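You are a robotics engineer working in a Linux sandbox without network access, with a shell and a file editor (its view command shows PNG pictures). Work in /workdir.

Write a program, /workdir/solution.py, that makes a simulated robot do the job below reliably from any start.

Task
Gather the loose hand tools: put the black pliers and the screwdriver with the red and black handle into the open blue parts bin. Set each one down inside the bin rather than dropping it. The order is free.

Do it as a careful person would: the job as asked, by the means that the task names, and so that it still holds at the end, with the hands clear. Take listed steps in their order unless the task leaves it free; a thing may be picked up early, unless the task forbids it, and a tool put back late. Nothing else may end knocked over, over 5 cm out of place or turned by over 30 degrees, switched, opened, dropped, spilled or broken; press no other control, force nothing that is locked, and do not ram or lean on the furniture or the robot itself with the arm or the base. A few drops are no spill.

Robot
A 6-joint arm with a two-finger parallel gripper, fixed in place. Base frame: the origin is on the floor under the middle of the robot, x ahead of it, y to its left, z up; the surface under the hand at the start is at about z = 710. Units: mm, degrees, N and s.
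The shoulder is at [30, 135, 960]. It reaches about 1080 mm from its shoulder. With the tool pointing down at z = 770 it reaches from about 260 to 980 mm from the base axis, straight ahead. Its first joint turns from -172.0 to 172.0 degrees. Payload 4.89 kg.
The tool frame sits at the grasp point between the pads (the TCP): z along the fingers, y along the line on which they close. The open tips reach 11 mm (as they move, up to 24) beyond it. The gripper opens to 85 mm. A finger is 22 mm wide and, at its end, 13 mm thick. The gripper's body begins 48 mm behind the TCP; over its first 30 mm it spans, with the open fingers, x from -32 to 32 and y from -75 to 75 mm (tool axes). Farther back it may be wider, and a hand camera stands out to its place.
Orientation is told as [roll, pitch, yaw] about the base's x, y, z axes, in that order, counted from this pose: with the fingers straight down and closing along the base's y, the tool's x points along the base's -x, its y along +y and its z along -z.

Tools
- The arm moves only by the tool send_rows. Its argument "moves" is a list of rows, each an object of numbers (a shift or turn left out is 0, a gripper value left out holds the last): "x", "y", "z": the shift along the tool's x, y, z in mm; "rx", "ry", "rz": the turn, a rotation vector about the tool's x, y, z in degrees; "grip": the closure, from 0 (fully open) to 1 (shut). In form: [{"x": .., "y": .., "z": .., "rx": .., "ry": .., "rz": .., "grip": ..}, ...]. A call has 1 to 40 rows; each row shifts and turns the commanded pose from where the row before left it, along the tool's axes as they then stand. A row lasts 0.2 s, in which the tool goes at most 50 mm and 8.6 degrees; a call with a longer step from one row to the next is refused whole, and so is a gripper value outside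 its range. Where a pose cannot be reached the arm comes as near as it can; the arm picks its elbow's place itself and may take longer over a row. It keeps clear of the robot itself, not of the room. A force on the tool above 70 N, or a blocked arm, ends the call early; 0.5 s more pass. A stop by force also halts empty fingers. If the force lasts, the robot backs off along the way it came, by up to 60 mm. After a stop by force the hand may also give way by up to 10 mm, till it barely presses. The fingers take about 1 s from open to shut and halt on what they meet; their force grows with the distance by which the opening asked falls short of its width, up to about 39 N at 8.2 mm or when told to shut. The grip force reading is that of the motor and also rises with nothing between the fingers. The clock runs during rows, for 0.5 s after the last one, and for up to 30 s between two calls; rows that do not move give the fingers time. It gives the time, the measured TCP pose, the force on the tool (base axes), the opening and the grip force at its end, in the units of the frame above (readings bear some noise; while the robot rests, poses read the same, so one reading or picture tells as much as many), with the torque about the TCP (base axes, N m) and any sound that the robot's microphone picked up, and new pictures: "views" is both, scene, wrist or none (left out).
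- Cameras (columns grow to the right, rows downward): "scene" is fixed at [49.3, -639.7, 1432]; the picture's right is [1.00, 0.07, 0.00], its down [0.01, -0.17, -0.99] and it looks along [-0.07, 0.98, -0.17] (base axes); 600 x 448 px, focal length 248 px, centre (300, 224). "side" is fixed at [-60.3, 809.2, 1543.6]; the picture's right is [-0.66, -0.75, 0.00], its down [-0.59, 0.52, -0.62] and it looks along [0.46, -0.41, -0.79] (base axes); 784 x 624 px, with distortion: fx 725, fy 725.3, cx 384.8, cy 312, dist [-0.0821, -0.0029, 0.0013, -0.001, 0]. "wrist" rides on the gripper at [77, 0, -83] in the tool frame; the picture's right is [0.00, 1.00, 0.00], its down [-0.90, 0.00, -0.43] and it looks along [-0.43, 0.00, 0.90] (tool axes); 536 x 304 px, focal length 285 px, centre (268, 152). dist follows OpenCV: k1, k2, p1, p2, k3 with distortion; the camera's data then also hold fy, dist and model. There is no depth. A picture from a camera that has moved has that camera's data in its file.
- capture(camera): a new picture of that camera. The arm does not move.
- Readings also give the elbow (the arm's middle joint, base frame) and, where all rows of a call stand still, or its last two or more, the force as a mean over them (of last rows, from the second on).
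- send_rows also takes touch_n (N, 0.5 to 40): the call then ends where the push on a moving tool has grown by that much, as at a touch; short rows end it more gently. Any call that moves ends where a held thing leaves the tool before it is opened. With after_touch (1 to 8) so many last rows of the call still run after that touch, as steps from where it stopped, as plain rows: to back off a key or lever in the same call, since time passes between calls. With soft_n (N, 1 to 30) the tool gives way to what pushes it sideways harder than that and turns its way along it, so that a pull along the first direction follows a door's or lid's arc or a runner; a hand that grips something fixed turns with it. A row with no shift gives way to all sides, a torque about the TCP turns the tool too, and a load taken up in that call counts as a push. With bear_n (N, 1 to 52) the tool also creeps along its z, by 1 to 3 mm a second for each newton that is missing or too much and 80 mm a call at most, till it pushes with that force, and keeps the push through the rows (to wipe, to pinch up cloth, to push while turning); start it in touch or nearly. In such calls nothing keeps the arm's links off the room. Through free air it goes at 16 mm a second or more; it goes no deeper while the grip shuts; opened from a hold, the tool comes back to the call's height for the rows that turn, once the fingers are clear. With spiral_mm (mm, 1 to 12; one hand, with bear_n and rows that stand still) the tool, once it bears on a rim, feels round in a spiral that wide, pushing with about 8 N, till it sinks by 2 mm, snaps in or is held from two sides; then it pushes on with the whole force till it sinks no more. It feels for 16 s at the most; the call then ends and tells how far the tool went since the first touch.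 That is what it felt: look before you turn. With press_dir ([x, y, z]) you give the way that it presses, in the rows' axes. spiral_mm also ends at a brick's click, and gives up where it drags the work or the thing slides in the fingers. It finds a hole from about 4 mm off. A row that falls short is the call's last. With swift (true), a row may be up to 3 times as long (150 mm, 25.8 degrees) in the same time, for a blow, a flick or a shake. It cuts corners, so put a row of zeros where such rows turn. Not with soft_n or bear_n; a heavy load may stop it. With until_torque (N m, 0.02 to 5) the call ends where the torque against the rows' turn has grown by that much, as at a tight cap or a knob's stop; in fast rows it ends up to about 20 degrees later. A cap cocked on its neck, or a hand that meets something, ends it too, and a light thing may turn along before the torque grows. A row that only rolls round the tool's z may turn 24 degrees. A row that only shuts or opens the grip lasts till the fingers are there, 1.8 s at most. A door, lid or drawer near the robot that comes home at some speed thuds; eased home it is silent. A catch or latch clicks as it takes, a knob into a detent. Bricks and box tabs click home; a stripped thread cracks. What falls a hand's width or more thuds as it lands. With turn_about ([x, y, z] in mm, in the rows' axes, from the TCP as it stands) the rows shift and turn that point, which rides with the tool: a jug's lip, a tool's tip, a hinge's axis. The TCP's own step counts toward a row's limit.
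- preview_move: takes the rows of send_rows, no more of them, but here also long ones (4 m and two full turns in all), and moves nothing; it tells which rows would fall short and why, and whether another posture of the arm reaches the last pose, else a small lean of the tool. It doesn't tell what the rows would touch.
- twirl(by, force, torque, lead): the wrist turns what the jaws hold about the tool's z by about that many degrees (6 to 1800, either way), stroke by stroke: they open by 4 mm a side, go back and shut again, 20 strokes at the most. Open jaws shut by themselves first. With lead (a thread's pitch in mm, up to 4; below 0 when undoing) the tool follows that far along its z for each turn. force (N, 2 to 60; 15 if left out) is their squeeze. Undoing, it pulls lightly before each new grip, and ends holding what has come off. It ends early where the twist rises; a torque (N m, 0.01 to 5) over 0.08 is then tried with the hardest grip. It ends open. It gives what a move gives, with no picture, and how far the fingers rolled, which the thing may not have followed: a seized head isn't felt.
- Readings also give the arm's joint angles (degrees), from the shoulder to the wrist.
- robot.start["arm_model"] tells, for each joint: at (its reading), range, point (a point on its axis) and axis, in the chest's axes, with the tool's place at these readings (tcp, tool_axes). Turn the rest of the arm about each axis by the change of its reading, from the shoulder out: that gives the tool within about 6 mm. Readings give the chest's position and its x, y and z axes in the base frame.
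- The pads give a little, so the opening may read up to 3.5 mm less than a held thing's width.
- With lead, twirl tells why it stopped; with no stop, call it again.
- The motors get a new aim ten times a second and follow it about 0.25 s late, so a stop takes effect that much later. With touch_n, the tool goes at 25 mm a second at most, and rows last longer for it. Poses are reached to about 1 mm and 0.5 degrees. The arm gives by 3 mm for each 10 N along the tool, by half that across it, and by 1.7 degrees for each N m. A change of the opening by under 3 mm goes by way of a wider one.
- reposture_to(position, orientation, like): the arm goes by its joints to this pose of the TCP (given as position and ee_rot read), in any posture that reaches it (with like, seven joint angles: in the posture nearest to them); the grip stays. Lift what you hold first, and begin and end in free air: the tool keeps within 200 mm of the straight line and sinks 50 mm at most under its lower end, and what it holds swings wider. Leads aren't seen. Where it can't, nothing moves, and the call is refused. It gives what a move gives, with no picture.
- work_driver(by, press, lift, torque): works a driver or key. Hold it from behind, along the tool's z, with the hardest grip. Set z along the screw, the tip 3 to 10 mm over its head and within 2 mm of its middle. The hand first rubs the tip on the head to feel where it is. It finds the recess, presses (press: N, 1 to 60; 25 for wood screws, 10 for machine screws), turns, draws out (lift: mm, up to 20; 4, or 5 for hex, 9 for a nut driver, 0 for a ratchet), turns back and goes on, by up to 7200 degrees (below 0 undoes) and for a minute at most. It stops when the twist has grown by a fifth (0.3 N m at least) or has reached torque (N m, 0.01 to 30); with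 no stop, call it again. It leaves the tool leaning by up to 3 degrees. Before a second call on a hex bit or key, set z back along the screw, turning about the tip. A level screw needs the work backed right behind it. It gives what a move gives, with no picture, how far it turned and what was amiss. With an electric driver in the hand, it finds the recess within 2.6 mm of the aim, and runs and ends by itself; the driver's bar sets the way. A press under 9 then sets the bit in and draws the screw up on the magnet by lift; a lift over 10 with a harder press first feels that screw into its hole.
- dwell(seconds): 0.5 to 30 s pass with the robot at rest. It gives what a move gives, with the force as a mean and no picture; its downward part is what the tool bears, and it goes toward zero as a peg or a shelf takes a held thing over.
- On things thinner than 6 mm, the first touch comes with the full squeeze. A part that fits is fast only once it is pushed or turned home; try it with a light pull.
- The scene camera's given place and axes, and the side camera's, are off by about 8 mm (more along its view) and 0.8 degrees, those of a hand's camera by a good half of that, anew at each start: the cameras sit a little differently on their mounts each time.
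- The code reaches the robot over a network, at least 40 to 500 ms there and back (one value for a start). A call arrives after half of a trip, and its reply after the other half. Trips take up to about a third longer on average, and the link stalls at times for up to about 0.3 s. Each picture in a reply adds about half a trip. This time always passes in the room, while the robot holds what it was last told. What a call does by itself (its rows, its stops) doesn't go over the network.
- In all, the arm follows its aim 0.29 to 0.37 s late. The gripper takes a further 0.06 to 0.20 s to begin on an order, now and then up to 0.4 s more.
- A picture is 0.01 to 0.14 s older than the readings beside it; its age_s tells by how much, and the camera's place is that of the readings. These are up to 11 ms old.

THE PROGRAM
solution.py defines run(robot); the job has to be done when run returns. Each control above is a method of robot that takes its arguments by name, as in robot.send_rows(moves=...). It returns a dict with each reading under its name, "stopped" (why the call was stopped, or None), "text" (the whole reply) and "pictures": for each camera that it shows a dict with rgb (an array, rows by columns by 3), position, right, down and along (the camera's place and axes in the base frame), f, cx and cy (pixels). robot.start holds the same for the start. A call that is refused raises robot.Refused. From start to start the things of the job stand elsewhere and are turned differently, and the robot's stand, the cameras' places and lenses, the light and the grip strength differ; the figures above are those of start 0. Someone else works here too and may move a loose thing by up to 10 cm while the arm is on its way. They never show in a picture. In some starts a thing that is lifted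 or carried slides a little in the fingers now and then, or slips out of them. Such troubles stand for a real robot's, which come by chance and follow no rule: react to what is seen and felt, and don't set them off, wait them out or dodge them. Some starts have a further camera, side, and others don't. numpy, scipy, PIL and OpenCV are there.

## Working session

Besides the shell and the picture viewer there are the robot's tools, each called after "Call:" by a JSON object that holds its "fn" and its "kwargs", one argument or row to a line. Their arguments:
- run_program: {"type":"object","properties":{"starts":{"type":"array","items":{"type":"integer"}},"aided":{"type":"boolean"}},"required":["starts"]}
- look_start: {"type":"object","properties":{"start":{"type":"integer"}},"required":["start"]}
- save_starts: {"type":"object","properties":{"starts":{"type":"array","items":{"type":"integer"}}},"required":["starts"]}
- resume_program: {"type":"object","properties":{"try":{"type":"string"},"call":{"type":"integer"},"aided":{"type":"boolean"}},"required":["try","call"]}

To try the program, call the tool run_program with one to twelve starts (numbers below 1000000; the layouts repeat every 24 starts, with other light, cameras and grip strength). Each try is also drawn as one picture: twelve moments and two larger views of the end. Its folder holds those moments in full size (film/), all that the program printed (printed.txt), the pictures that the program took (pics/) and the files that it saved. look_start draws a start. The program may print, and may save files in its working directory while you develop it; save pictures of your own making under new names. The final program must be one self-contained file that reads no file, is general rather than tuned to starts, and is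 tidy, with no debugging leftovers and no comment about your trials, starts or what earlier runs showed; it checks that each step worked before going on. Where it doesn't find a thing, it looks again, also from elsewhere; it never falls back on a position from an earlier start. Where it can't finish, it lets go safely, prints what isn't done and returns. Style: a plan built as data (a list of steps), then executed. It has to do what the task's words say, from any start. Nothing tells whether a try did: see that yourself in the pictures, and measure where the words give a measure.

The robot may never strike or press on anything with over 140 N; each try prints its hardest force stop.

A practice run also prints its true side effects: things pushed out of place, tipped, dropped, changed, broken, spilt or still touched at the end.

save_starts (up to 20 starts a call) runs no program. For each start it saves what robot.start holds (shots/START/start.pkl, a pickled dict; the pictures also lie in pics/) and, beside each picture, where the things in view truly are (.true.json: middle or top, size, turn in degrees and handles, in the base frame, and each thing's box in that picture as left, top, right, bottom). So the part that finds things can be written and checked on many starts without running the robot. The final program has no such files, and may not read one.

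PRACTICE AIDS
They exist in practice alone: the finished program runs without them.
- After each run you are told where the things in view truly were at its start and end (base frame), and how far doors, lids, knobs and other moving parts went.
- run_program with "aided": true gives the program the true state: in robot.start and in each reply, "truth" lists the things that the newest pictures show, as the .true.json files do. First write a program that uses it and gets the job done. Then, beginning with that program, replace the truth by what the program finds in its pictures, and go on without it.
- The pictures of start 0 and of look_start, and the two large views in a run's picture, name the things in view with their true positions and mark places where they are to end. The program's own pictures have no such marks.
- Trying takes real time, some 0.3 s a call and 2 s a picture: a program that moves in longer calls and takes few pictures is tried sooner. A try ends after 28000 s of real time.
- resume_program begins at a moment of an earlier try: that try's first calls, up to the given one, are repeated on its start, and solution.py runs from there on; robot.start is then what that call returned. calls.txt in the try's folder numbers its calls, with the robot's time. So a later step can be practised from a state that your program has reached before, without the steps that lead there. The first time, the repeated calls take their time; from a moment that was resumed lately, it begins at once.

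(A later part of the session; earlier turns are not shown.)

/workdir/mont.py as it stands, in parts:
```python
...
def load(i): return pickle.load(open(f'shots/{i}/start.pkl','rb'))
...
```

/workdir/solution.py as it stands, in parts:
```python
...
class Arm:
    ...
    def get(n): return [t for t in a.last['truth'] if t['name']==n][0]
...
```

Call:
{"fn": "run_program", "kwargs": {
  "starts": [3,21,16],
  "aided": true
}}

```text
start 3: the program ran to its end; ended at 251 s after 161 calls; force stops 0; side effects: none; picture: runs/006_start3/film.png
truly, at the start (base frame, mm): black pliers middle [571.0, 641.0, 717.0], turned -120.0 degrees; parts bin top [296.0, 805.0, 714.0], turned 42.0 degrees; cross screwdriver middle [334.0, 330.0, 725.0], turned 101.0 degrees; space bar middle [643.0, 411.0, 731.0], slid to -0.0 (shut 0.0, open 2.0); black laptop middle [682.0, 396.0, 720.0], turned -60.0 degrees; laptop power button middle [828.0, 318.0, 731.0], slid to -0.0 (shut 0.0, open 2.0); black laptop lid middle [818.0, 474.0, 858.0], turned to 107.0 degrees (shut 0.0, open 105.0); laptop charging plug middle [628.0, 581.0, 722.0], turned 117.0 degrees
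truly, at the end (base frame, mm): black pliers middle [469.0, 605.0, 717.0], turned -122.0 degrees; parts bin top [296.0, 805.0, 714.0], turned 42.0 degrees; cross screwdriver middle [334.0, 330.0, 725.0], turned 101.0 degrees; pliers handle middle [482.0, 589.0, 717.0], turned to 1.6 degrees (shut 0.0, open 30.0); blue circuit board middle [615.0, 598.0, 714.0], turned 31.0 degrees; laptop charging plug middle [628.0, 581.0, 722.0], turned 117.0 degrees; laptop charging cord middle [658.0, 672.0, 716.0]; cut cable tie middle [613.0, 786.0, 711.0]; parts bin middle [296.0, 805.0, 772.0], turned 42.0 degrees; space bar middle [643.0, 411.0, 731.0], slid to -0.0 (shut 0.0, open 2.0); cut cable tie middle [629.0, 782.0, 711.0]; black laptop middle [682.0, 396.0, 720.0], turned -60.0 degrees; laptop adapter middle [779.0, 660.0, 720.0], turned -47.0 degrees; orange box lid middle [624.0, 916.0, 766.0], turned to 2.0 degrees (shut 0.0, open 120.0); marker pen middle [92.0, 516.0, 719.0], turned -45.0 degrees; orange box middle [629.0, 919.0, 736.0], turned -59.0 degrees
truly, parts that move: space bar slides from 0 (shut) to 2 (open) mm: -0 at the start, -0 to -0 on the way, -0 at the end; laptop power button slides from 0 (shut) to 2 (open) mm: -0 at the start, -0 to -0 on the way, -0 at the end; black laptop lid turns from 0 (shut) to 105 (open) degrees: 107 at the start, 107 to 107 on the way, 107 at the end; pliers handle turns from 0 (shut) to 30 (open) degrees: -0 at the start, -0 to 1.7 on the way, 1.6 at the end; orange box lid turns from 0 (shut) to 120 (open) degrees: 2 at the start, 2 to 2 on the way, 2 at the end
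2 0 729.7 23.8 46.3 [(1, -1, -15, 46.3), (1, 0, -15, 46.3), -8]
2 0 729.8 24.2 46.6 [(0, -1, -17, 46.6), (0, -1, -17, 46.6), -26]
8 0 729.8 24.0 44.7 [(0, -7, -17, 44.7), (0, -8, -16, 44.7), -24]
-4 0 729.6 23.6 47.1 [(0, 4, -16, 47.1), (0, 4, -16, 47.1), -1]
-10 0 729.4 23.4 48.1 [(0, 8, -15, 48.1), (0, 8, -16, 48.1), -4]
-18 0 728.7 23.6 49.3 [(28, 14, -29, 49.3), (30, 14, -30, 49.3), 10]
-8 17 734.1 23.6 13.5 [(1, 9, -21, 13.5), (0, 8, -21, 13.5), -6]
-18 18.5 734.1 24.1 12.7 [(0, 19, -20, 12.7), (0, 19, -21, 12.7), 27]

start 21: the program ran to its end; ended at 248 s after 161 calls; force stops 0; side effects: none; picture: runs/006_start21/film.png
truly, at the start (base frame, mm): black pliers middle [606.0, 605.0, 717.0], turned -120.0 degrees; parts bin top [294.0, 833.0, 714.0], turned -32.0 degrees; cross screwdriver middle [304.0, 305.0, 725.0], turned 120.0 degrees; space bar middle [678.0, 376.0, 731.0], slid to -0.0 (shut 0.0, open 2.0); black laptop middle [718.0, 360.0, 720.0], turned -60.0 degrees; laptop charging plug middle [663.0, 545.0, 722.0], turned 117.0 degrees; pliers handle middle [619.0, 590.0, 717.0], turned to -0.0 degrees (shut 0.0, open 30.0); blue circuit board middle [650.0, 563.0, 714.0], turned 31.0 degrees; black laptop lid middle [854.0, 439.0, 858.0], turned to 107.0 degrees (shut 0.0, open 105.0)
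truly, at the end (base frame, mm): black pliers middle [507.0, 573.0, 717.0], turned -121.0 degrees; parts bin top [294.0, 833.0, 714.0], turned -32.0 degrees; cross screwdriver middle [304.0, 305.0, 725.0], turned 120.0 degrees; pliers handle middle [520.0, 557.0, 717.0], turned to 0.9 degrees (shut 0.0, open 30.0); blue circuit board middle [650.0, 563.0, 714.0], turned 31.0 degrees; laptop charging plug middle [663.0, 545.0, 722.0], turned 117.0 degrees; laptop charging cord middle [694.0, 636.0, 716.0]; cut cable tie middle [648.0, 751.0, 711.0]; cut cable tie middle [664.0, 746.0, 711.0]; space bar middle [678.0, 376.0, 731.0], slid to -0.0 (shut 0.0, open 2.0); black laptop middle [718.0, 360.0, 720.0], turned -60.0 degrees; parts bin middle [294.0, 833.0, 772.0], turned -32.0 degrees; laptop adapter middle [814.0, 624.0, 720.0], turned -47.0 degrees; orange box lid middle [659.0, 881.0, 766.0], turned to 2.0 degrees (shut 0.0, open 120.0); orange box middle [665.0, 884.0, 736.0], turned -59.0 degrees; marker pen middle [127.0, 481.0, 719.0], turned -45.0 degrees
truly, parts that move: space bar slides from 0 (shut) to 2 (open) mm: -0 at the start, -0 to -0 on the way, -0 at the end; pliers handle turns from 0 (shut) to 30 (open) degrees: -0 at the start, -0 to 1.2 on the way, 0.9 at the end; black laptop lid turns from 0 (shut) to 105 (open) degrees: 107 at the start, 107 to 107 on the way, 107 at the end; orange box lid turns from 0 (shut) to 120 (open) degrees: 2 at the start, 2 to 2 on the way, 2 at the end
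2 0 729.9 27.8 46.1 [(1, -3, -16, 46.1), (1, -3, -16, 46.1), -19]
2 0 730.0 27.1 46.3 [(0, -1, -16, 46.3), (0, -1, -16, 46.3), -9]
8 0 729.9 28.1 44.5 [(0, -8, -16, 44.5), (0, -8, -15, 44.5), -31]
-4 0 729.5 28.2 47.3 [(0, 5, -16, 47.3), (0, 5, -16, 47.3), 0]
-10 0 729.2 27.9 47.9 [(1, 9, -15, 47.9), (0, 10, -15, 47.9), -4]
-18 0 729.1 27.3 49.9 [(21, 17, -26, 49.0), (21, 17, -26, 49.0), 17]
-8 17 734.1 27.3 13.5 [(0, 8, -20, 13.5), (0, 8, -20, 13.5), 9]
-18 18.5 734.0 28.2 13.1 [(0, 19, -20, 13.1), (0, 18, -20, 13.1), 19]

start 16: the program ran to its end; ended at 250 s after 161 calls; force stops 0; side effects: none; picture: runs/006_start16/film.png
truly, at the start (base frame, mm): black pliers middle [606.0, 605.0, 717.0], turned -120.0 degrees; parts bin top [264.0, 758.0, 714.0], turned 159.0 degrees; cross screwdriver middle [328.0, 513.0, 725.0], turned 49.0 degrees; space bar middle [678.0, 376.0, 731.0], slid to -0.0 (shut 0.0, open 2.0); pliers handle middle [619.0, 590.0, 717.0], turned to -0.0 degrees (shut 0.0, open 30.0); laptop charging plug middle [663.0, 545.0, 722.0], turned 117.0 degrees; blue circuit board middle [650.0, 563.0, 714.0], turned 31.0 degrees; black laptop middle [718.0, 360.0, 720.0], turned -60.0 degrees; marker pen middle [127.0, 481.0, 719.0], turned -45.0 degrees; laptop charging cord middle [694.0, 636.0, 716.0]; parts bin middle [264.0, 758.0, 772.0], turned 159.0 degrees; black laptop lid middle [854.0, 439.0, 858.0], turned to 107.0 degrees (shut 0.0, open 105.0)
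truly, at the end (base frame, mm): black pliers middle [511.0, 567.0, 717.0], turned -124.0 degrees; parts bin top [264.0, 758.0, 714.0], turned 159.0 degrees; cross screwdriver middle [328.0, 513.0, 725.0], turned 49.0 degrees; pliers handle middle [523.0, 550.0, 717.0], turned to 1.0 degrees (shut 0.0, open 30.0); blue circuit board middle [650.0, 563.0, 714.0], turned 31.0 degrees; laptop charging plug middle [663.0, 545.0, 722.0], turned 117.0 degrees; laptop charging cord middle [694.0, 636.0, 716.0]; cut cable tie middle [648.0, 751.0, 711.0]; space bar middle [678.0, 376.0, 731.0], slid to -0.0 (shut 0.0, open 2.0); cut cable tie middle [664.0, 746.0, 711.0]; parts bin middle [264.0, 758.0, 772.0], turned 159.0 degrees; black laptop middle [718.0, 360.0, 720.0], turned -60.0 degrees; laptop adapter middle [814.0, 624.0, 720.0], turned -47.0 degrees; orange box lid middle [659.0, 881.0, 766.0], turned to 2.0 degrees (shut 0.0, open 120.0); marker pen middle [127.0, 481.0, 719.0], turned -45.0 degrees; orange box middle [665.0, 884.0, 736.0], turned -59.0 degrees
truly, parts that move: space bar slides from 0 (shut) to 2 (open) mm: -0 at the start, -0 to -0 on the way, -0 at the end; pliers handle turns from 0 (shut) to 30 (open) degrees: -0 at the start, -0 to 1.2 on the way, 1 at the end; black laptop lid turns from 0 (shut) to 105 (open) degrees: 107 at the start, 107 to 107 on the way, 107 at the end; orange box lid turns from 0 (shut) to 120 (open) degrees: 2 at the start, 2 to 2 on the way, 2 at the end
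2 0 729.9 38.3 46.1 [(0, -3, -14, 46.1), (0, -3, -14, 46.1), -9]
2 0 730.2 38.7 46.3 [(0, -2, -17, 46.3), (0, -2, -17, 46.3), -13]
8 0 730.1 38.1 43.8 [(0, -10, -17, 43.8), (0, -10, -17, 43.8), -40]
-4 0 729.7 38.0 46.6 [(0, 3, -16, 46.6), (0, 3, -16, 46.6), -8]
-10 0 729.4 39.1 48.4 [(0, 12, -15, 48.4), (0, 12, -15, 48.4), 0]
-18 0 729.0 37.5 49.4 [(1, 21, -16, 49.4), (0, 21, -16, 49.4), 11]
-8 17 734.0 38.5 13.5 [(0, 7, -20, 13.5), (0, 7, -20, 13.5), -13]
-18 18.5 734.3 38.9 12.6 [(0, 19, -20, 12.6), (1, 19, -21, 12.6), 31]
```

```bash
cd /workdir; python3 - <<'E'
import pickle,numpy as np,cv2
from mont import load
S=set()
for i in range(40):
    s=load(i); m=s['arm_model']
    S.add((tuple(s['chest position']),tuple(m['point'][0]),s['pictures']['wrist']['f'],str(m['range']),tuple(sorted(s['pictures']['wrist']))))
    a=cv2.GaussianBlur(s['pictures']['wrist']['rgb'],(0,0),1).astype(float)+4
    R,G,B=a[...,0],a[...,1],a[...,2]
    bl=(B-R)/(B+R); rd=(R-G)/(R+G); lum=a.mean(2)
    tab=(lum>90)&(bl>-.1)&(bl<.2)
    q=lambda x,m:np.round(np.percentile(x[m],[5,50,95]),2).tolist() if m.sum()>100 else None
    if i%2==0: print(i,'tab',np.median(a[tab],0).round().tolist(),'blue',q(bl,bl>.22),'red',q(rd,rd>.17),'fing',q(bl,lum<40),q(B,lum<40))
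for x in S: print(x)
E
```

```text
0 tab [141.0, 153.0, 160.0] blue None red [0.2, 0.3, 0.36] fing [0.0, 0.05, 0.11] [13.0, 28.0, 41.0]
2 tab [171.0, 175.0, 170.0] blue None red [0.17, 0.19, 0.23] fing [-0.08, -0.02, 0.03] [15.0, 30.0, 38.0]
4 tab [144.0, 149.0, 154.0] blue [0.25, 0.41, 0.65] red [0.19, 0.34, 0.4] fing [-0.04, 0.01, 0.69] [19.0, 32.0, 60.0]
6 tab [164.0, 170.0, 177.0] blue [0.27, 0.36, 0.43] red [0.18, 0.28, 0.37] fing [-0.03, 0.02, 0.1] [12.0, 28.0, 40.0]
8 tab [125.0, 122.0, 122.0] blue None red [0.2, 0.35, 0.58] fing [-0.11, -0.05, 0.0] [11.0, 25.0, 37.0]
10 tab [184.0, 196.0, 203.0] blue [0.26, 0.39, 0.43] red None fing [-0.06, -0.02, 0.06] [22.0, 28.0, 38.0]
12 tab [152.0, 166.0, 183.0] blue [0.37, 0.45, 0.58] red [0.18, 0.28, 0.34] fing [0.02, 0.08, 0.63] [17.0, 36.0, 64.0]
14 tab [165.0, 173.0, 179.0] blue [0.23, 0.29, 0.57] red [0.2, 0.34, 0.39] fing [-0.09, -0.02, 0.03] [19.0, 27.0, 39.0]
16 tab [175.0, 170.0, 167.0] blue None red None fing [-0.1, -0.07, -0.01] [14.0, 29.0, 37.0]
18 tab [127.0, 134.0, 141.0] blue None red [0.19, 0.28, 0.36] fing [-0.03, 0.04, 0.09] [15.0, 29.0, 40.0]
20 tab [157.0, 162.0, 171.0] blue None red None fing [-0.02, 0.03, 0.08] [18.0, 31.0, 40.0]
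22 tab [120.0, 127.0, 135.0] blue [0.3, 0.45, 0.66] red [0.18, 0.31, 0.38] fing [-0.04, 0.04, 0.63] [11.0, 29.0, 50.0]
24 tab [164.0, 168.0, 175.0] blue [0.24, 0.52, 0.65] red [0.19, 0.29, 0.33] fing [-0.06, 0.03, 0.65] [19.0, 37.0, 64.0]
26 tab [170.0, 179.0, 190.0] blue [0.24, 0.34, 0.62] red [0.19, 0.29, 0.39] fing [-0.05, 0.0, 0.07] [20.0, 28.0, 41.0]
28 tab [140.0, 153.0, 162.0] blue [0.25, 0.49, 0.66] red None fing [0.03, 0.07, 0.58] [18.0, 35.0, 50.0]
30 tab [168.0, 177.0, 187.0] blue None red [0.2, 0.32, 0.36] fing [0.0, 0.04, 0.11] [21.0, 36.0, 41.0]
32 tab [143.0, 157.0, 167.0] blue None red [0.19, 0.3, 0.35] fing [0.01, 0.06, 0.13] [19.0, 33.0, 41.0]
34 tab [173.0, 178.0, 180.0] blue [0.23, 0.3, 0.38] red [0.19, 0.3, 0.36] fing [-0.07, -0.02, 0.05] [11.0, 23.0, 38.0]
36 tab [199.0, 204.0, 207.0] blue [0.23, 0.32, 0.4] red None fing [-0.1, -0.07, -0.01] [21.0, 32.0, 37.0]
38 tab [141.0, 145.0, 150.0] blue [0.23, 0.29, 0.44] red [0.21, 0.35, 0.38] fing [-0.11, -0.03, 0.03] [16.0, 26.0, 37.0]
((0.1, -0.1, 960.1), (60.0, 0.0, 0.0), 284.9, '[[-170.0, 170.0], [-95.0, 112.0], [0.0, 0.0], [2.0, 164.0], [-66.0, 273.0], [-170.0, 170.0], [-175.0, 175.0]]', ('age_s', 'along', 'cx', 'cy', 'down', 'f', 'position', 'rgb', 'right'))
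((-0.1, -0.2, 960.0), (60.0, 0.0, 0.0), 284.9, '[[-170.0, 170.0], [-95.0, 112.0], [0.0, 0.0], [2.0, 164.0], [-66.0, 273.0], [-170.0, 170.0], [-175.0, 175.0]]', ('age_s', 'along', 'cx', 'cy', 'down', 'f', 'position', 'rgb', 'right'))
((0.1, 0.1, 959.9), (60.0, 0.0, 0.0), 284.9, '[[-170.0, 170.0], [-95.0, 112.0], [0.0, 0.0], [2.0, 164.0], [-66.0, 273.0], [-170.0, 170.0], [-175.0, 175.0]]', ('age_s', 'along', 'cx', 'cy', 'down', 'f', 'position', 'rgb', 'right'))
((-0.0, 0.0, 959.7), (60.0, 0.0, 0.0), 284.9, '[[-170.0, 170.0], [-95.0, 112.0], [0.0, 0.0], [2.0, 164.0], [-66.0, 273.0], [-170.0, 170.0], [-175.0, 175.0]]', ('age_s', 'along', 'cx', 'cy', 'down', 'f', 'position', 'rgb', 'right'))
((0.2, -0.3, 960.1), (60.0, 0.0, 0.0), 284.9, '[[-170.0, 170.0], [-95.0, 112.0], [0.0, 0.0], [2.0, 164.0], [-66.0, 273.0], [-170.0, 170.0], [-175.0, 175.0]]', ('age_s', 'along', 'cx', 'cy', 'down', 'f', 'position', 'rgb', 'right'))
((-0.2, -0.1, 960.0), (60.0, 0.0, 0.0), 284.9, '[[-170.0, 170.0], [-95.0, 112.0], [0.0, 0.0], [2.0, 164.0], [-66.0, 273.0], [-170.0, 170.0], [-175.0, 175.0]]', ('age_s', 'along', 'cx', 'cy', 'down', 'f', 'position', 'rgb', 'right'))
((-0.1, 0.1, 960.0), (60.0, 0.0, 0.0), 284.9, '[[-170.0, 170.0], [-95.0, 112.0], [0.0, 0.0], [2.0, 164.0], [-66.0, 273.0], [-170.0, 170.0], [-175.0, 175.0]]', ('age_s', 'along', 'cx', 'cy', 'down', 'f', 'position', 'rgb', 'right'))
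((-0.1, 0.1, 959.9), (60.0, 0.0, 0.0), 284.9, '[[-170.0, 170.0], [-95.0, 112.0], [0.0, 0.0], [2.0, 164.0], [-66.0, 273.0], [-170.0, 170.0], [-175.0, 175.0]]', ('age_s', 'along', 'cx', 'cy', 'down', 'f', 'position', 'rgb', 'right'))
((0.0, -0.1, 960.1), (60.0, 0.0, 0.0), 284.9, '[[-170.0, 170.0], [-95.0, 112.0], [0.0, 0.0], [2.0, 164.0], [-66.0, 273.0], [-170.0, 170.0], [-175.0, 175.0]]', ('age_s', 'along', 'cx', 'cy', 'down', 'f', 'position', 'rgb', 'right'))
((0.1, -0.0, 960.0), (60.0, 0.0, 0.0), 284.9, '[[-170.0, 170.0], [-95.0, 112.0], [0.0, 0.0], [2.0, 164.0], [-66.0, 273.0], [-170.0, 170.0], [-175.0, 175.0]]', ('age_s', 'along', 'cx', 'cy', 'down', 'f', 'position', 'rgb', 'right'))
((-0.0, -0.1, 960.2), (60.0, 0.0, 0.0), 284.9, '[[-170.0, 170.0], [-95.0, 112.0], [0.0, 0.0], [2.0, 164.0], [-66.0, 273.0], [-170.0, 170.0], [-175.0, 175.0]]', ('age_s', 'along', 'cx', 'cy', 'down', 'f', 'position', 'rgb', 'right'))
((-0.1, -0.1, 960.0), (60.0, 0.0, 0.0), 284.9, '[[-170.0, 170.0], [-95.0, 112.0], [0.0, 0.0], [2.0, 164.0], [-66.0, 273.0], [-170.0, 170.0], [-175.0, 175.0]]', ('age_s', 'along', 'cx', 'cy', 'down', 'f', 'position', 'rgb', 'right'))
((0.0, -0.1, 960.0), (60.0, 0.0, 0.0), 284.9, '[[-170.0, 170.0], [-95.0, 112.0], [0.0, 0.0], [2.0, 164.0], [-66.0, 273.0], [-170.0, 170.0], [-175.0, 175.0]]', ('age_s', 'along', 'cx', 'cy', 'down', 'f', 'position', 'rgb', 'right'))
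((0.0, 0.0, 960.1), (60.0, 0.0, 0.0), 284.9, '[[-170.0, 170.0], [-95.0, 112.0], [0.0, 0.0], [2.0, 164.0], [-66.0, 273.0], [-170.0, 170.0], [-175.0, 175.0]]', ('age_s', 'along', 'cx', 'cy', 'down', 'f', 'position', 'rgb', 'right'))
((0.1, -0.2, 960.0), (60.0, 0.0, 0.0), 284.9, '[[-170.0, 170.0], [-95.0, 112.0], [0.0, 0.0], [2.0, 164.0], [-66.0, 273.0], [-170.0, 170.0], [-175.0, 175.0]]', ('age_s', 'along', 'cx', 'cy', 'down', 'f', 'position', 'rgb', 'right'))
((-0.1, 0.0, 959.9), (60.0, 0.0, 0.0), 284.9, '[[-170.0, 170.0], [-95.0, 112.0], [0.0, 0.0], [2.0, 164.0], [-66.0, 273.0], [-170.0, 170.0], [-175.0, 175.0]]', ('age_s', 'along', 'cx', 'cy', 'down', 'f', 'position', 'rgb', 'right'))
((0.2, -0.3, 959.8), (60.0, 0.0, 0.0), 284.9, '[[-170.0, 170.0], [-95.0, 112.0], [0.0, 0.0], [2.0, 164.0], [-66.0, 273.0], [-170.0, 170.0], [-175.0, 175.0]]', ('age_s', 'along', 'cx', 'cy', 'down', 'f', 'position', 'rgb', 'right'))
((0.1, 0.0, 960.1), (60.0, 0.0, 0.0), 284.9, '[[-170.0, 170.0], [-95.0, 112.0], [0.0, 0.0], [2.0, 164.0], [-66.0, 273.0], [-170.0, 170.0], [-175.0, 175.0]]', ('age_s', 'along', 'cx', 'cy', 'down', 'f', 'position', 'rgb', 'right'))
((0.1, -0.0, 959.9), (60.0, 0.0, 0.0), 284.9, '[[-170.0, 170.0], [-95.0, 112.0], [0.0, 0.0], [2.0, 164.0], [-66.0, 273.0], [-170.0, 170.0], [-175.0, 175.0]]', ('age_s', 'along', 'cx', 'cy', 'down', 'f', 'position', 'rgb', 'right'))
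((0.1, -0.1, 960.0), (60.0, 0.0, 0.0), 284.9, '[[-170.0, 170.0], [-95.0, 112.0], [0.0, 0.0], [2.0, 164.0], [-66.0, 273.0], [-170.0, 170.0], [-175.0, 175.0]]', ('age_s', 'along', 'cx', 'cy', 'down', 'f', 'position', 'rgb', 'right'))
((-0.1, 0.0, 960.2), (60.0, 0.0, 0.0), 284.9, '[[-170.0, 170.0], [-95.0, 112.0], [0.0, 0.0], [2.0, 164.0], [-66.0, 273.0], [-170.0, 170.0], [-175.0, 175.0]]', ('age_s', 'along', 'cx', 'cy', 'down', 'f', 'position', 'rgb', 'right'))
((0.0, 0.0, 960.0), (60.0, 0.0, 0.0), 284.9, '[[-170.0, 170.0], [-95.0, 112.0], [0.0, 0.0], [2.0, 164.0], [-66.0, 273.0], [-170.0, 170.0], [-175.0, 175.0]]', ('age_s', 'along', 'cx', 'cy', 'down', 'f', 'position', 'rgb', 'right'))
((0.1, 0.1, 960.0), (60.0, 0.0, 0.0), 284.9, '[[-170.0, 170.0], [-95.0, 112.0], [0.0, 0.0], [2.0, 164.0], [-66.0, 273.0], [-170.0, 170.0], [-175.0, 175.0]]', ('age_s', 'along', 'cx', 'cy', 'down', 'f', 'position', 'rgb', 'right'))
```

```bash
cd /workdir; ls; ls runs; cat motion_dev.py; cat binfit0.py; cat mont.py show.py
```

```text
binfit0.py
meas.py
mont.py
motion_dev.py
pics
runs
shots
show.py
solution.py
start0
tab.py
v
x0.pkl
003_start0
004_start0
005_start0
005_start3
006_start16
006_start21
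006_start3
import math, pickle, numpy as np
from scipy.spatial.transform import Rotation as Rot
R0=np.diag([-1.,1.,-1.])
def rot_of(ee): return Rot.from_euler('xyz',ee,degrees=True).as_matrix()@R0
def hand(yaw,pitch=0,roll=0):
    return Rot.from_euler('z',yaw,degrees=True).as_matrix()@Rot.from_euler('xy',[roll,pitch],degrees=True).as_matrix()@R0
class Arm:
    def __init__(s,robot):
        s.r=robot; s.last=robot.start; s.log=[('start',dict(robot.start))]
    @property
    def p(s): return np.array(s.last['position'],float)
    @property
    def R(s): return rot_of(s.last['ee_rot'])
    def send(s,rows,tag='',**k):
        s.last=s.r.send_rows(moves=rows,**k); s.log.append((tag,dict(s.last)))
        L=s.last
        print(file=open('trace.txt','a'),*(tag,L['clock'],L['position'],L['ee_rot'],'F',L['contact_force'],'T',L['ft_torque'],'gap',L['finger_gap'],L['finger_force'],L['stopped'],L['joint angles']))
        return s.last
    def go(s,p,R=None,step=40,turn=8,grip=None,tag='',still=0,**k):
        p=np.array(p,float); Ra=s.R; R=Ra if R is None else R; pa=s.p
        rv=Rot.from_matrix(Ra.T@R).as_rotvec(degrees=True)
        n=max(1,math.ceil(np.linalg.norm(p-pa)/step),math.ceil(np.linalg.norm(rv)/turn))
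        rows=[];Rc=Ra
        for i in range(n):
            d=Rc.T@(p-pa)/n; w=rv/n
            row=dict(zip(('x','y','z','rx','ry','rz'),map(float,[*d,*w])))
            if grip is not None: row['grip']=grip
            rows.append(row); Rc=Rc@Rot.from_rotvec(w,degrees=True).as_matrix()
        rows+=[{'x':0}]*still
        return s.send(rows,tag,**k)
    def save(s): pickle.dump(s.log,open('log.pkl','wb'))
import pickle,cv2,numpy as np
from scipy.optimize import least_squares
from scipy.ndimage import map_coordinates
from scipy.spatial.transform import Rotation as Rot
from mont import mont
L=pickle.load(open('runs/003_start0/log.pkl','rb'))
pics=[L[k][1]['pictures']['wrist'] for k in range(2,10)]
def cam(p,d):
    R=np.column_stack([p['right'],p['down'],p['along']])
    return p['position']+R@d[3:6], R@Rot.from_rotvec(d[:3],degrees=True).as_matrix()
def proj(p,d,X):
    c,R=cam(p,d);q=(X-c)@R
    f=p['f']*(1+(d[6] if len(d)>6 else 0))
    return np.column_stack([p['cx']+f*q[:,0]/q[:,2]-.5,p['cy']+f*q[:,1]/q[:,2]-.5])
def blue(rgb):
    a=rgb.astype(np.float32)+4
    return (a[...,2]-a[...,0])/(a[...,2]+a[...,0])
def world(b,P):
    c,s=np.cos(np.radians(b[2])),np.sin(np.radians(b[2]))
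    return np.column_stack([b[0]+c*P[:,0]-s*P[:,1],b[1]+s*P[:,0]+c*P[:,1],b[3]+P[:,2]])
def model(g):
    W,Lb,Lf,H,Hf=g
    E=[((-Lb+10,W,H),(Lf-10,W,H),(0,1,0)),((-Lb+10,-W,H),(Lf-10,-W,H),(0,-1,0)),((-Lb,-W+10,H),(-Lb,W-10,H),(-1,0,0)),((Lf,-W+14,Hf),(Lf,W-14,Hf),(1,0,0))]
    P=[];N=[];T=[]
    for a,b,n in E:
        a=np.array(a,float);b=np.array(b,float)
        for t in np.linspace(0,1,25): P.append(a+t*(b-a));N.append(n);T.append((b-a)/np.linalg.norm(b-a))
    return np.array(P),np.array(N,float),np.array(T)
x=np.array([0,0,0,0,0,0,0, 311,645,-131,710, 74,117,117,125,65.])
for it,rad in enumerate((12,8,4,3,3)):
    obs=[]
    for p in pics:
        P,N,T=model(x[11:]); b=x[7:11]; d=x[:7]
        uv=proj(p,d,world(b,P)); t=proj(p,d,world(b,P+T))-uv; o=proj(p,d,world(b,P+N))-uv
        n=np.column_stack([t[:,1],-t[:,0]]); n/=np.linalg.norm(n,axis=1)[:,None]; n*=np.sign((n*o).sum(1))[:,None]
        c,_=cam(p,d); Nw=world(b,P+N)-world(b,P); sil=((world(b,P)-c)*Nw).sum(1)>3
        s=np.arange(-rad,rad+.01,.25); Q=uv[:,None]+s[None,:,None]*n[:,None]
        B=blue(p['rgb']); R=p['rgb'][...,0].astype(float)
        pr=map_coordinates(R,[Q[...,1],Q[...,0]],order=1,cval=np.nan); pb=map_coordinates(B,[Q[...,1],Q[...,0]],order=1,cval=np.nan)
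        g=cv2.GaussianBlur(np.gradient(pr,axis=1),(9,1),2)
        k=np.nanargmax(np.nan_to_num(g),1); i=np.arange(len(k))
        ok=sil&np.isfinite(pr).all(1)&(pb[i,np.maximum(k-8,0)]>.25)&(pb[i,np.minimum(k+8,len(s)-1)]<.2)&(g[i,k]>3)
        obs.append((ok,Q[i,k],n))
    def res(x):
        P,_,_=model(x[11:]); out=[]
        for p,(ok,q,n) in zip(pics,obs): out.append(((proj(p,x[:7],world(x[7:11],P))-q)*n).sum(1)[ok])
        return np.concatenate(out+[x[3:6]/50,[x[6]*1000,(x[10]-710)*10,(x[12]-x[13])*10,(x[14]-125)*10]])
    r=least_squares(res,x,loss='soft_l1',f_scale=.5); x=r.x
    print(np.round(x,2),np.sqrt(np.mean(r.fun**2)),np.median(abs(r.fun)),[o[0].sum() for o in obs])
ims=[]
for p,(ok,q,n) in zip(pics,obs):
    a=cv2.resize((255*(p['rgb']/255.)**.6).astype(np.uint8),None,fx=2,fy=2,interpolation=cv2.INTER_CUBIC)
    P,_,_=model(x[11:]); uv=proj(p,x[:7],world(x[7:11],P))
    print(np.round([np.median(((uv-q)*n).sum(1)[j*25:j*25+25][ok[j*25:j*25+25]]) if ok[j*25:j*25+25].any() else np.nan for j in range(4)],2))
    for u,o in zip(uv,ok): cv2.circle(a,tuple(np.round(u*2+.5).astype(int)),1,(255,255,0) if o else (255,0,0),-1)
    ims.append(a)
pickle.dump(x,open('x0.pkl','wb'))
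mont(ims[2:],2,'v/m.png')
import pickle,json,cv2,numpy as np,sys
def load(i): return pickle.load(open(f'shots/{i}/start.pkl','rb'))
def mont(ims,cols,name,labels=None):
    h=max(a.shape[0] for a in ims);w=max(a.shape[1] for a in ims)
    rows=(len(ims)+cols-1)//cols
    M=np.zeros((rows*h,cols*w,3),np.uint8)
    for k,a in enumerate(ims):
        a=np.ascontiguousarray(a).copy()
        if labels: cv2.putText(a,str(labels[k]),(4,18),0,0.6,(255,255,0),2)
        M[k//cols*h:k//cols*h+a.shape[0],k%cols*w:k%cols*w+a.shape[1]]=a
    cv2.imwrite(name,M[...,::-1])
if __name__=='__main__':
    for b in range(4):
        ids=list(range(b*6,b*6+6))
        mont([load(i)['pictures']['side']['rgb'] for i in ids],3,f'v/side{b}.png',ids)
    ids=list(range(24))
    mont([load(i)['pictures']['wrist']['rgb'] for i in ids],4,f'v/wrist.png',ids)
    mont([load(i)['pictures']['scene']['rgb'] for i in ids[:12]],4,f'v/scene.png',ids)
    for i in range(40):
        T={}
        for c in ('scene','wrist','side'):
            for t in json.load(open(f'shots/{i}/pics/000_{c}.true.json'))['things']: T[t['name']]=t
        print(i,load(i)['position'],' | '.join(f"{n[:12]} {[int(v) for v in t.get('centre',t.get('top'))]} {[int(v) for v in t.get('size',[])]} {t.get('yaw')}" for n,t in sorted(T.items()) if n!='space bar'))
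import pickle,sys
from mont import mont
L=pickle.load(open(sys.argv[1]+'/log.pkl','rb'))
ims=[];lab=[]
for k,(t,r) in enumerate(L):
    p=r.get('pictures',{}).get('wrist')
    if p is not None: ims.append(p['rgb']);lab.append(f'{k} {t}')
mont(ims,4,'v/m.png',lab)
```

```bash
cd /workdir; cat solution.py; cat meas.py; cat shots/0/pics/*wrist*.true.json | head -80
```

```text
import math, pickle, numpy as np
from scipy.spatial.transform import Rotation as Rot
R0=np.diag([-1.,1.,-1.])
def rot_of(ee): return Rot.from_euler('xyz',ee,degrees=True).as_matrix()@R0
def hand(yaw,pitch=0,roll=0):
    return Rot.from_euler('z',yaw,degrees=True).as_matrix()@Rot.from_euler('xy',[roll,pitch],degrees=True).as_matrix()@R0
class Arm:
    def __init__(s,robot):
        s.r=robot; s.last=robot.start; s.log=[('start',dict(robot.start))]
    @property
    def p(s): return np.array(s.last['position'],float)
    @property
    def R(s): return rot_of(s.last['ee_rot'])
    def send(s,rows,tag='',**k):
        s.last=s.r.send_rows(moves=rows,**k); s.log.append((tag,dict(s.last)))
        L=s.last
        print(file=open('trace.txt','a'),*(tag,L['clock'],L['position'],L['ee_rot'],'F',L['contact_force'],'T',L['ft_torque'],'gap',L['finger_gap'],L['finger_force'],L['stopped'],L['joint angles']))
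        return s.last
    def go(s,p,R=None,step=40,turn=8,grip=None,tag='',still=0,**k):
        p=np.array(p,float); Ra=s.R; R=Ra if R is None else R; pa=s.p
        rv=Rot.from_matrix(Ra.T@R).as_rotvec(degrees=True)
        n=max(1,math.ceil(np.linalg.norm(p-pa)/step),math.ceil(np.linalg.norm(rv)/turn))
        rows=[];Rc=Ra
        for i in range(n):
            d=Rc.T@(p-pa)/n; w=rv/n
            row=dict(zip(('x','y','z','rx','ry','rz'),map(float,[*d,*w])))
            if grip is not None: row['grip']=grip
            rows.append(row); Rc=Rc@Rot.from_rotvec(w,degrees=True).as_matrix()
        rows+=[{'x':0}]*still
        return s.send(rows,tag,**k)
    def save(s): pickle.dump(s.log,open('log.pkl','wb'))
def run(robot):
    a=Arm(robot)
    def get(n): return [t for t in a.last['truth'] if t['name']==n][0]
    d=lambda y:np.array([math.cos(math.radians(y)),math.sin(math.radians(y)),0])
    Z=lambda z:np.array([0,0,z])
    flat=lambda p:np.array([p[0],p[1],0.])
    t=get('black pliers')
    a.go([*a.p[:2],1000],tag='up')
    first=True
    for u,v,gap in ((2,0,55),(2,0,55),(8,0,55),(-4,0,57),(-10,0,58),(-18,0,60),(-8,17,21),(-18,18.5,21)):
        def aim():
            y=t['yaw']+180
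            return flat(t['centre'])+u*d(y)+(v-6.3)*d(y+90),hand(y+(-9 if v and u>-10 else -5 if v else 0)),y
        g,R,y=aim()
        a.go(g+Z(800),R,tag='pl',grip=1-gap/85,views='wrist')
        t=get('black pliers');g,R,y=aim()
        a.go(g+Z(752),R,tag='pl',still=1,views='wrist')
        t=get('black pliers');g,R,y=aim()
        a.go(g+Z(750),R,tag='pl',still=1)
        a.go(g+Z(720),R,tag='touch',step=4,touch_n=3);zt=a.p[2]
        a.go(a.p+Z(3),R,tag='back',still=1)
        a.send([{'grip':1.0}],'close');f=a.last['finger_force'];g0=a.last['finger_gap']
        out=[]
        def rec():
            t=get('black pliers');out.append((t['tilt'],round(float((np.array(t['centre'])-a.p)@d(y))),round(t['centre'][2]-a.p[2]),a.last['finger_gap']))
        a.go(a.p+Z(70),R,tag='lift',step=12,still=1,views='wrist');rec()
        p=a.p
        if a.last['finger_gap']>5:
            a.go(p-100*d(20),R,step=30);a.go(p-100*d(20)*first,R,step=30,still=3,views='wrist');rec();first=False
            T=np.mean([robot.dwell(seconds=.5)['ft_torque'] for _ in range(8)],0)
            out.append(round(float(T@d(y+90))*1000))
        if a.last['finger_gap']>5:
            a.go(a.p-Z(85),R,tag='down',step=4,touch_n=4)
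        print(u,v,zt,f,g0,out)
        a.send([{'grip':1-gap/85}],'open')
        a.go(a.p+Z(60),R,tag='up',views='wrist');t=get('black pliers')
    a.save()
import pickle,cv2,numpy as np
from scipy.spatial.transform import Rotation as Rot
from mont import mont
L=pickle.load(open('runs/003_start0/log.pkl','rb')); x=pickle.load(open('x0.pkl','rb'))
def cam(p,d):
    R=np.column_stack([p['right'],p['down'],p['along']])
    return p['position']+R@d[3:6], R@Rot.from_rotvec(d[:3],degrees=True).as_matrix()
def ortho(k,c0,yaw,z,ur,vr,s,grid=10,gam=.6):
    p=L[k][1]['pictures']['wrist']; c,R=cam(p,x)
    u,v=np.meshgrid(np.arange(ur[0],ur[1],1/s),np.arange(vr[0],vr[1],1/s))
    co,si=np.cos(np.radians(yaw)),np.sin(np.radians(yaw))
    X=np.stack([c0[0]+co*u-si*v,c0[1]+si*u+co*v,0*u+z],-1); q=(X-c)@R
    a=cv2.remap(p['rgb'],(p['cx']-.5+p['f']*q[...,0]/q[...,2]).astype('f'),(p['cy']-.5+p['f']*q[...,1]/q[...,2]).astype('f'),cv2.INTER_CUBIC)
    a=(255*(a/255.)**gam).astype(np.uint8)
    for g in range(-200,200,grid):
        for h in range(-200,200,grid):
            if ur[0]<=g<ur[1] and vr[0]<=h<vr[1]: cv2.circle(a,(int((g-ur[0])*s),int((h-vr[0])*s)),2 if g%50==0 and h%50==0 else 1,(255,255,0) if g and h else (255,0,0),-1)
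    print(k,'cam at',np.round([(c[0]-c0[0])*co+(c[1]-c0[1])*si,-(c[0]-c0[0])*si+(c[1]-c0[1])*co,c[2]-z],1))
    return a
if __name__=='__main__':
    b=x[7:11]
    mont([ortho(9,b,b[2],835,(-130,130),(-90,90),4),ortho(9,b,b[2],714,(-130,130),(-90,90),4),ortho(5,b,b[2],835,(-130,130),(-90,90),4),ortho(4,b,b[2],714,(-130,130),(-90,90),4)],2,'v/m.png')
    mont([ortho(11,(677,605),60,717,(-100,110),(-60,45),5),ortho(12,(677,605),60,717,(-100,110),(-60,45),5),ortho(14,(419,257),-120,725,(-110,110),(-30,30),4.8),ortho(15,(419,257),-120,725,(-110,110),(-30,30),4.8)],2,'v/m2.png')
{"time_s": 0.0, "things": [{"name": "black pliers", "centre": [677.0, 605.0, 717.0], "size": [172.0, 38.0, 14.0], "yaw": -120.0, "tilt": 0, "foot_top_z": [710.0, 724.0], "box": [465, 163, 536, 223]}, {"name": "parts bin", "top": [311.0, 645.0, 714.0], "size": [136.0, 221.0], "yaw": -41.0}, {"name": "cross screwdriver", "centre": [419.0, 257.0, 725.0], "size": [204.0, 34.0, 31.0], "yaw": -120.0, "tilt": 0, "foot_top_z": [710.0, 741.0], "handles": [[447.0, 306.0, 725.0]], "box": [265, 0, 359, 65]}, {"name": "space bar", "centre": [749.0, 376.0, 731.0], "handles": [[749.0, 376.0, 732.0]], "moves": "slides", "axis": [0.0, 0.0, -1.0], "now": -0.0, "shut_open": [0.0, 2.0], "box": [325, 232, 356, 252]}, {"name": "black laptop", "centre": [789.0, 360.0, 720.0], "size": [360.0, 255.0, 21.0], "yaw": -60.0, "tilt": 0, "foot_top_z": [710.0, 731.0], "box": [207, 142, 466, 304]}]}
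```

View /workdir/start0/pics/000_side.png

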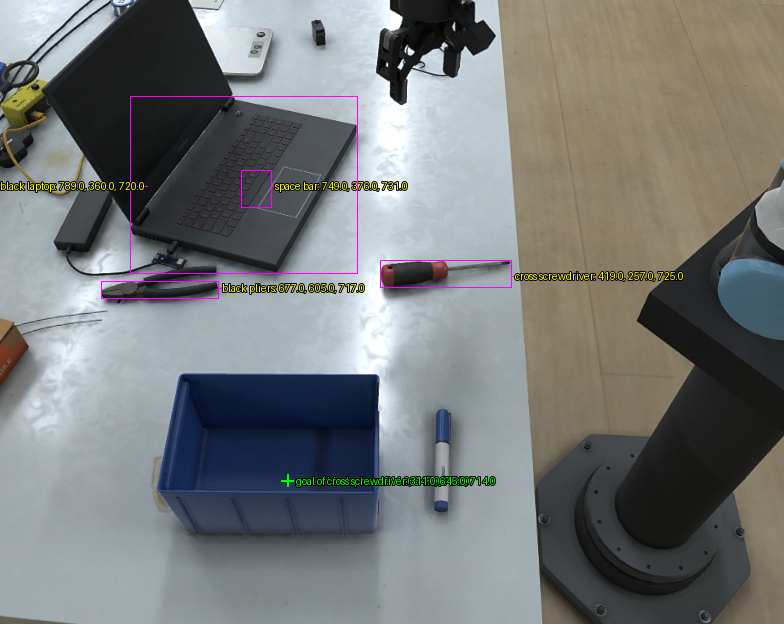

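```bash
cd /workdir; python show.py runs/003_start0; python - <<'E'
import json,numpy as np,pickle
for i in range(24):
    T={}
    for c in ('scene','wrist','side'):
        try:
            for t in json.load(open(f'shots/{i}/pics/000_{c}.true.json'))['things']: T[t['name']]=t
        except Exception as e: pass
    s=pickle.load(open(f'shots/{i}/start.pkl','rb'))
    def f(n):
        t=T.get(n)
        if not t: return '-'
        p=t.get('centre',t.get('top')); 
        return f"{p[0]:.0f},{p[1]:.0f} y{t['yaw']:.0f} r{np.hypot(p[0]-60,p[1]):.0f} az{np.degrees(np.arctan2(p[1],p[0]-60)):.0f}"
    print(i,np.round(s['position']),s['ee_rot'],'| bin',f('parts bin'),'| pl',f('black pliers'),'| sd',f('cross screwdriver'),'| lap',f('black laptop'))
E
```

```text
0 [ 508.  236. 1000.] [0.0, 0.0, 0.0] | bin 311,645 y-41 r692 az69 | pl 677,605 y-120 r864 az44 | sd 419,257 y-120 r442 az36 | lap 789,360 y-60 r813 az26
1 [273. 517. 946.] [0.0, 0.0, 0.1] | bin 311,876 y-140 r911 az74 | pl 606,676 y-120 r869 az51 | sd 355,528 y-68 r605 az61 | lap -
2 [591.  91. 974.] [0.0, 0.0, 0.0] | bin 291,694 y177 r731 az72 | pl 641,570 y-120 r814 az44 | sd 336,350 y-24 r446 az52 | lap 753,325 y-60 r765 az25
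3 [514. 224. 955.] [0.0, 0.0, 0.0] | bin 296,805 y42 r839 az74 | pl 571,641 y-120 r820 az51 | sd 334,330 y101 r429 az50 | lap 682,396 y-60 r737 az32
4 [140. 490. 992.] [0.0, 0.0, 0.0] | bin 330,575 y47 r635 az65 | pl 642,570 y-120 r815 az44 | sd 374,265 y-39 r411 az40 | lap -
5 [287. 469. 944.] [0.0, 0.0, 0.1] | bin 240,819 y-76 r839 az78 | pl 606,676 y-120 r869 az51 | sd 420,701 y59 r788 az63 | lap -
6 [232. 417. 976.] [0.0, 0.0, 0.0] | bin 251,788 y-69 r811 az76 | pl 642,641 y-120 r866 az48 | sd 413,577 y157 r676 az59 | lap -
7 [167. 513. 977.] [0.0, 0.0, 0.0] | bin 462,723 y-6 r827 az61 | pl 642,570 y-120 r815 az44 | sd 307,242 y-13 r346 az44 | lap -
8 [452. 437. 929.] [0.0, 0.0, 0.0] | bin 260,784 y-10 r809 az76 | pl 677,676 y-120 r915 az48 | sd 334,412 y170 r495 az56 | lap 789,431 y-60 r847 az31
9 [182. 439. 977.] [0.0, 0.0, 0.0] | bin 397,716 y-45 r791 az65 | pl 712,641 y-120 r914 az45 | sd 501,512 y-176 r676 az49 | lap -
10 [-58. 613. 925.] [0.0, 0.0, 0.0] | bin 251,814 y-141 r836 az77 | pl 606,676 y-120 r869 az51 | sd 450,715 y-123 r814 az61 | lap -
11 [448. 444. 949.] [0.0, 0.0, 0.0] | bin 185,725 y75 r736 az80 | pl 606,605 y-120 r815 az48 | sd 280,403 y-165 r459 az61 | lap 718,360 y-60 r750 az29
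12 [294. 408. 977.] [0.0, 0.0, 0.1] | bin 434,724 y-121 r815 az63 | pl 677,676 y-120 r915 az48 | sd 468,345 y74 r534 az40 | lap -
13 [ 54. 516. 963.] [0.0, 0.0, 0.0] | bin 275,862 y-174 r888 az76 | pl 606,676 y-120 r869 az51 | sd 318,420 y-3 r493 az58 | lap -
14 [-27. 454. 978.] [0.0, 0.0, 0.0] | bin 303,732 y-16 r771 az72 | pl 642,641 y-120 r866 az48 | sd 408,474 y6 r588 az54 | lap -
15 [373. 240. 960.] [0.0, 0.0, 0.0] | bin 240,776 y-73 r797 az77 | pl 642,641 y-120 r866 az48 | sd 314,433 y79 r502 az60 | lap -
16 [432. 412. 935.] [0.0, 0.0, 0.0] | bin 264,758 y159 r785 az75 | pl 606,605 y-120 r815 az48 | sd 328,513 y49 r579 az62 | lap 718,360 y-60 r750 az29
17 [188. 506. 959.] [0.0, 0.0, 0.0] | bin 294,819 y-180 r852 az74 | pl 571,641 y-120 r820 az51 | sd 300,324 y-64 r403 az53 | lap -
18 [ 439.  422. 1023.] [0.0, 0.0, 0.0] | bin 332,891 y147 r932 az73 | pl 642,641 y-120 r866 az48 | sd 389,283 y71 r434 az41 | lap 753,396 y-60 r798 az30
19 [  38.  622. 1020.] [0.0, 0.0, 0.0] | bin 322,582 y-13 r638 az66 | pl 606,605 y-120 r815 az48 | sd 443,259 y107 r462 az34 | lap -
20 [517. 216. 940.] [0.0, 0.0, 0.0] | bin 190,744 y-102 r755 az80 | pl 606,676 y-120 r869 az51 | sd 368,394 y-77 r500 az52 | lap 718,431 y-60 r787 az33
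21 [ 492.  368. 1025.] [0.0, 0.0, 0.0] | bin 294,833 y-32 r865 az74 | pl 606,605 y-120 r815 az48 | sd 304,305 y120 r391 az51 | lap 718,360 y-60 r750 az29
22 [ 200.  392. 1012.] [0.0, 0.0, 0.0] | bin 312,795 y-12 r834 az72 | pl 606,605 y-120 r815 az48 | sd 402,495 y43 r602 az55 | lap -
23 [197. 514. 954.] [0.0, 0.0, 0.0] | bin 376,834 y-44 r892 az69 | pl 712,641 y-120 r914 az45 | sd 459,541 y-4 r672 az54 | lap -
```

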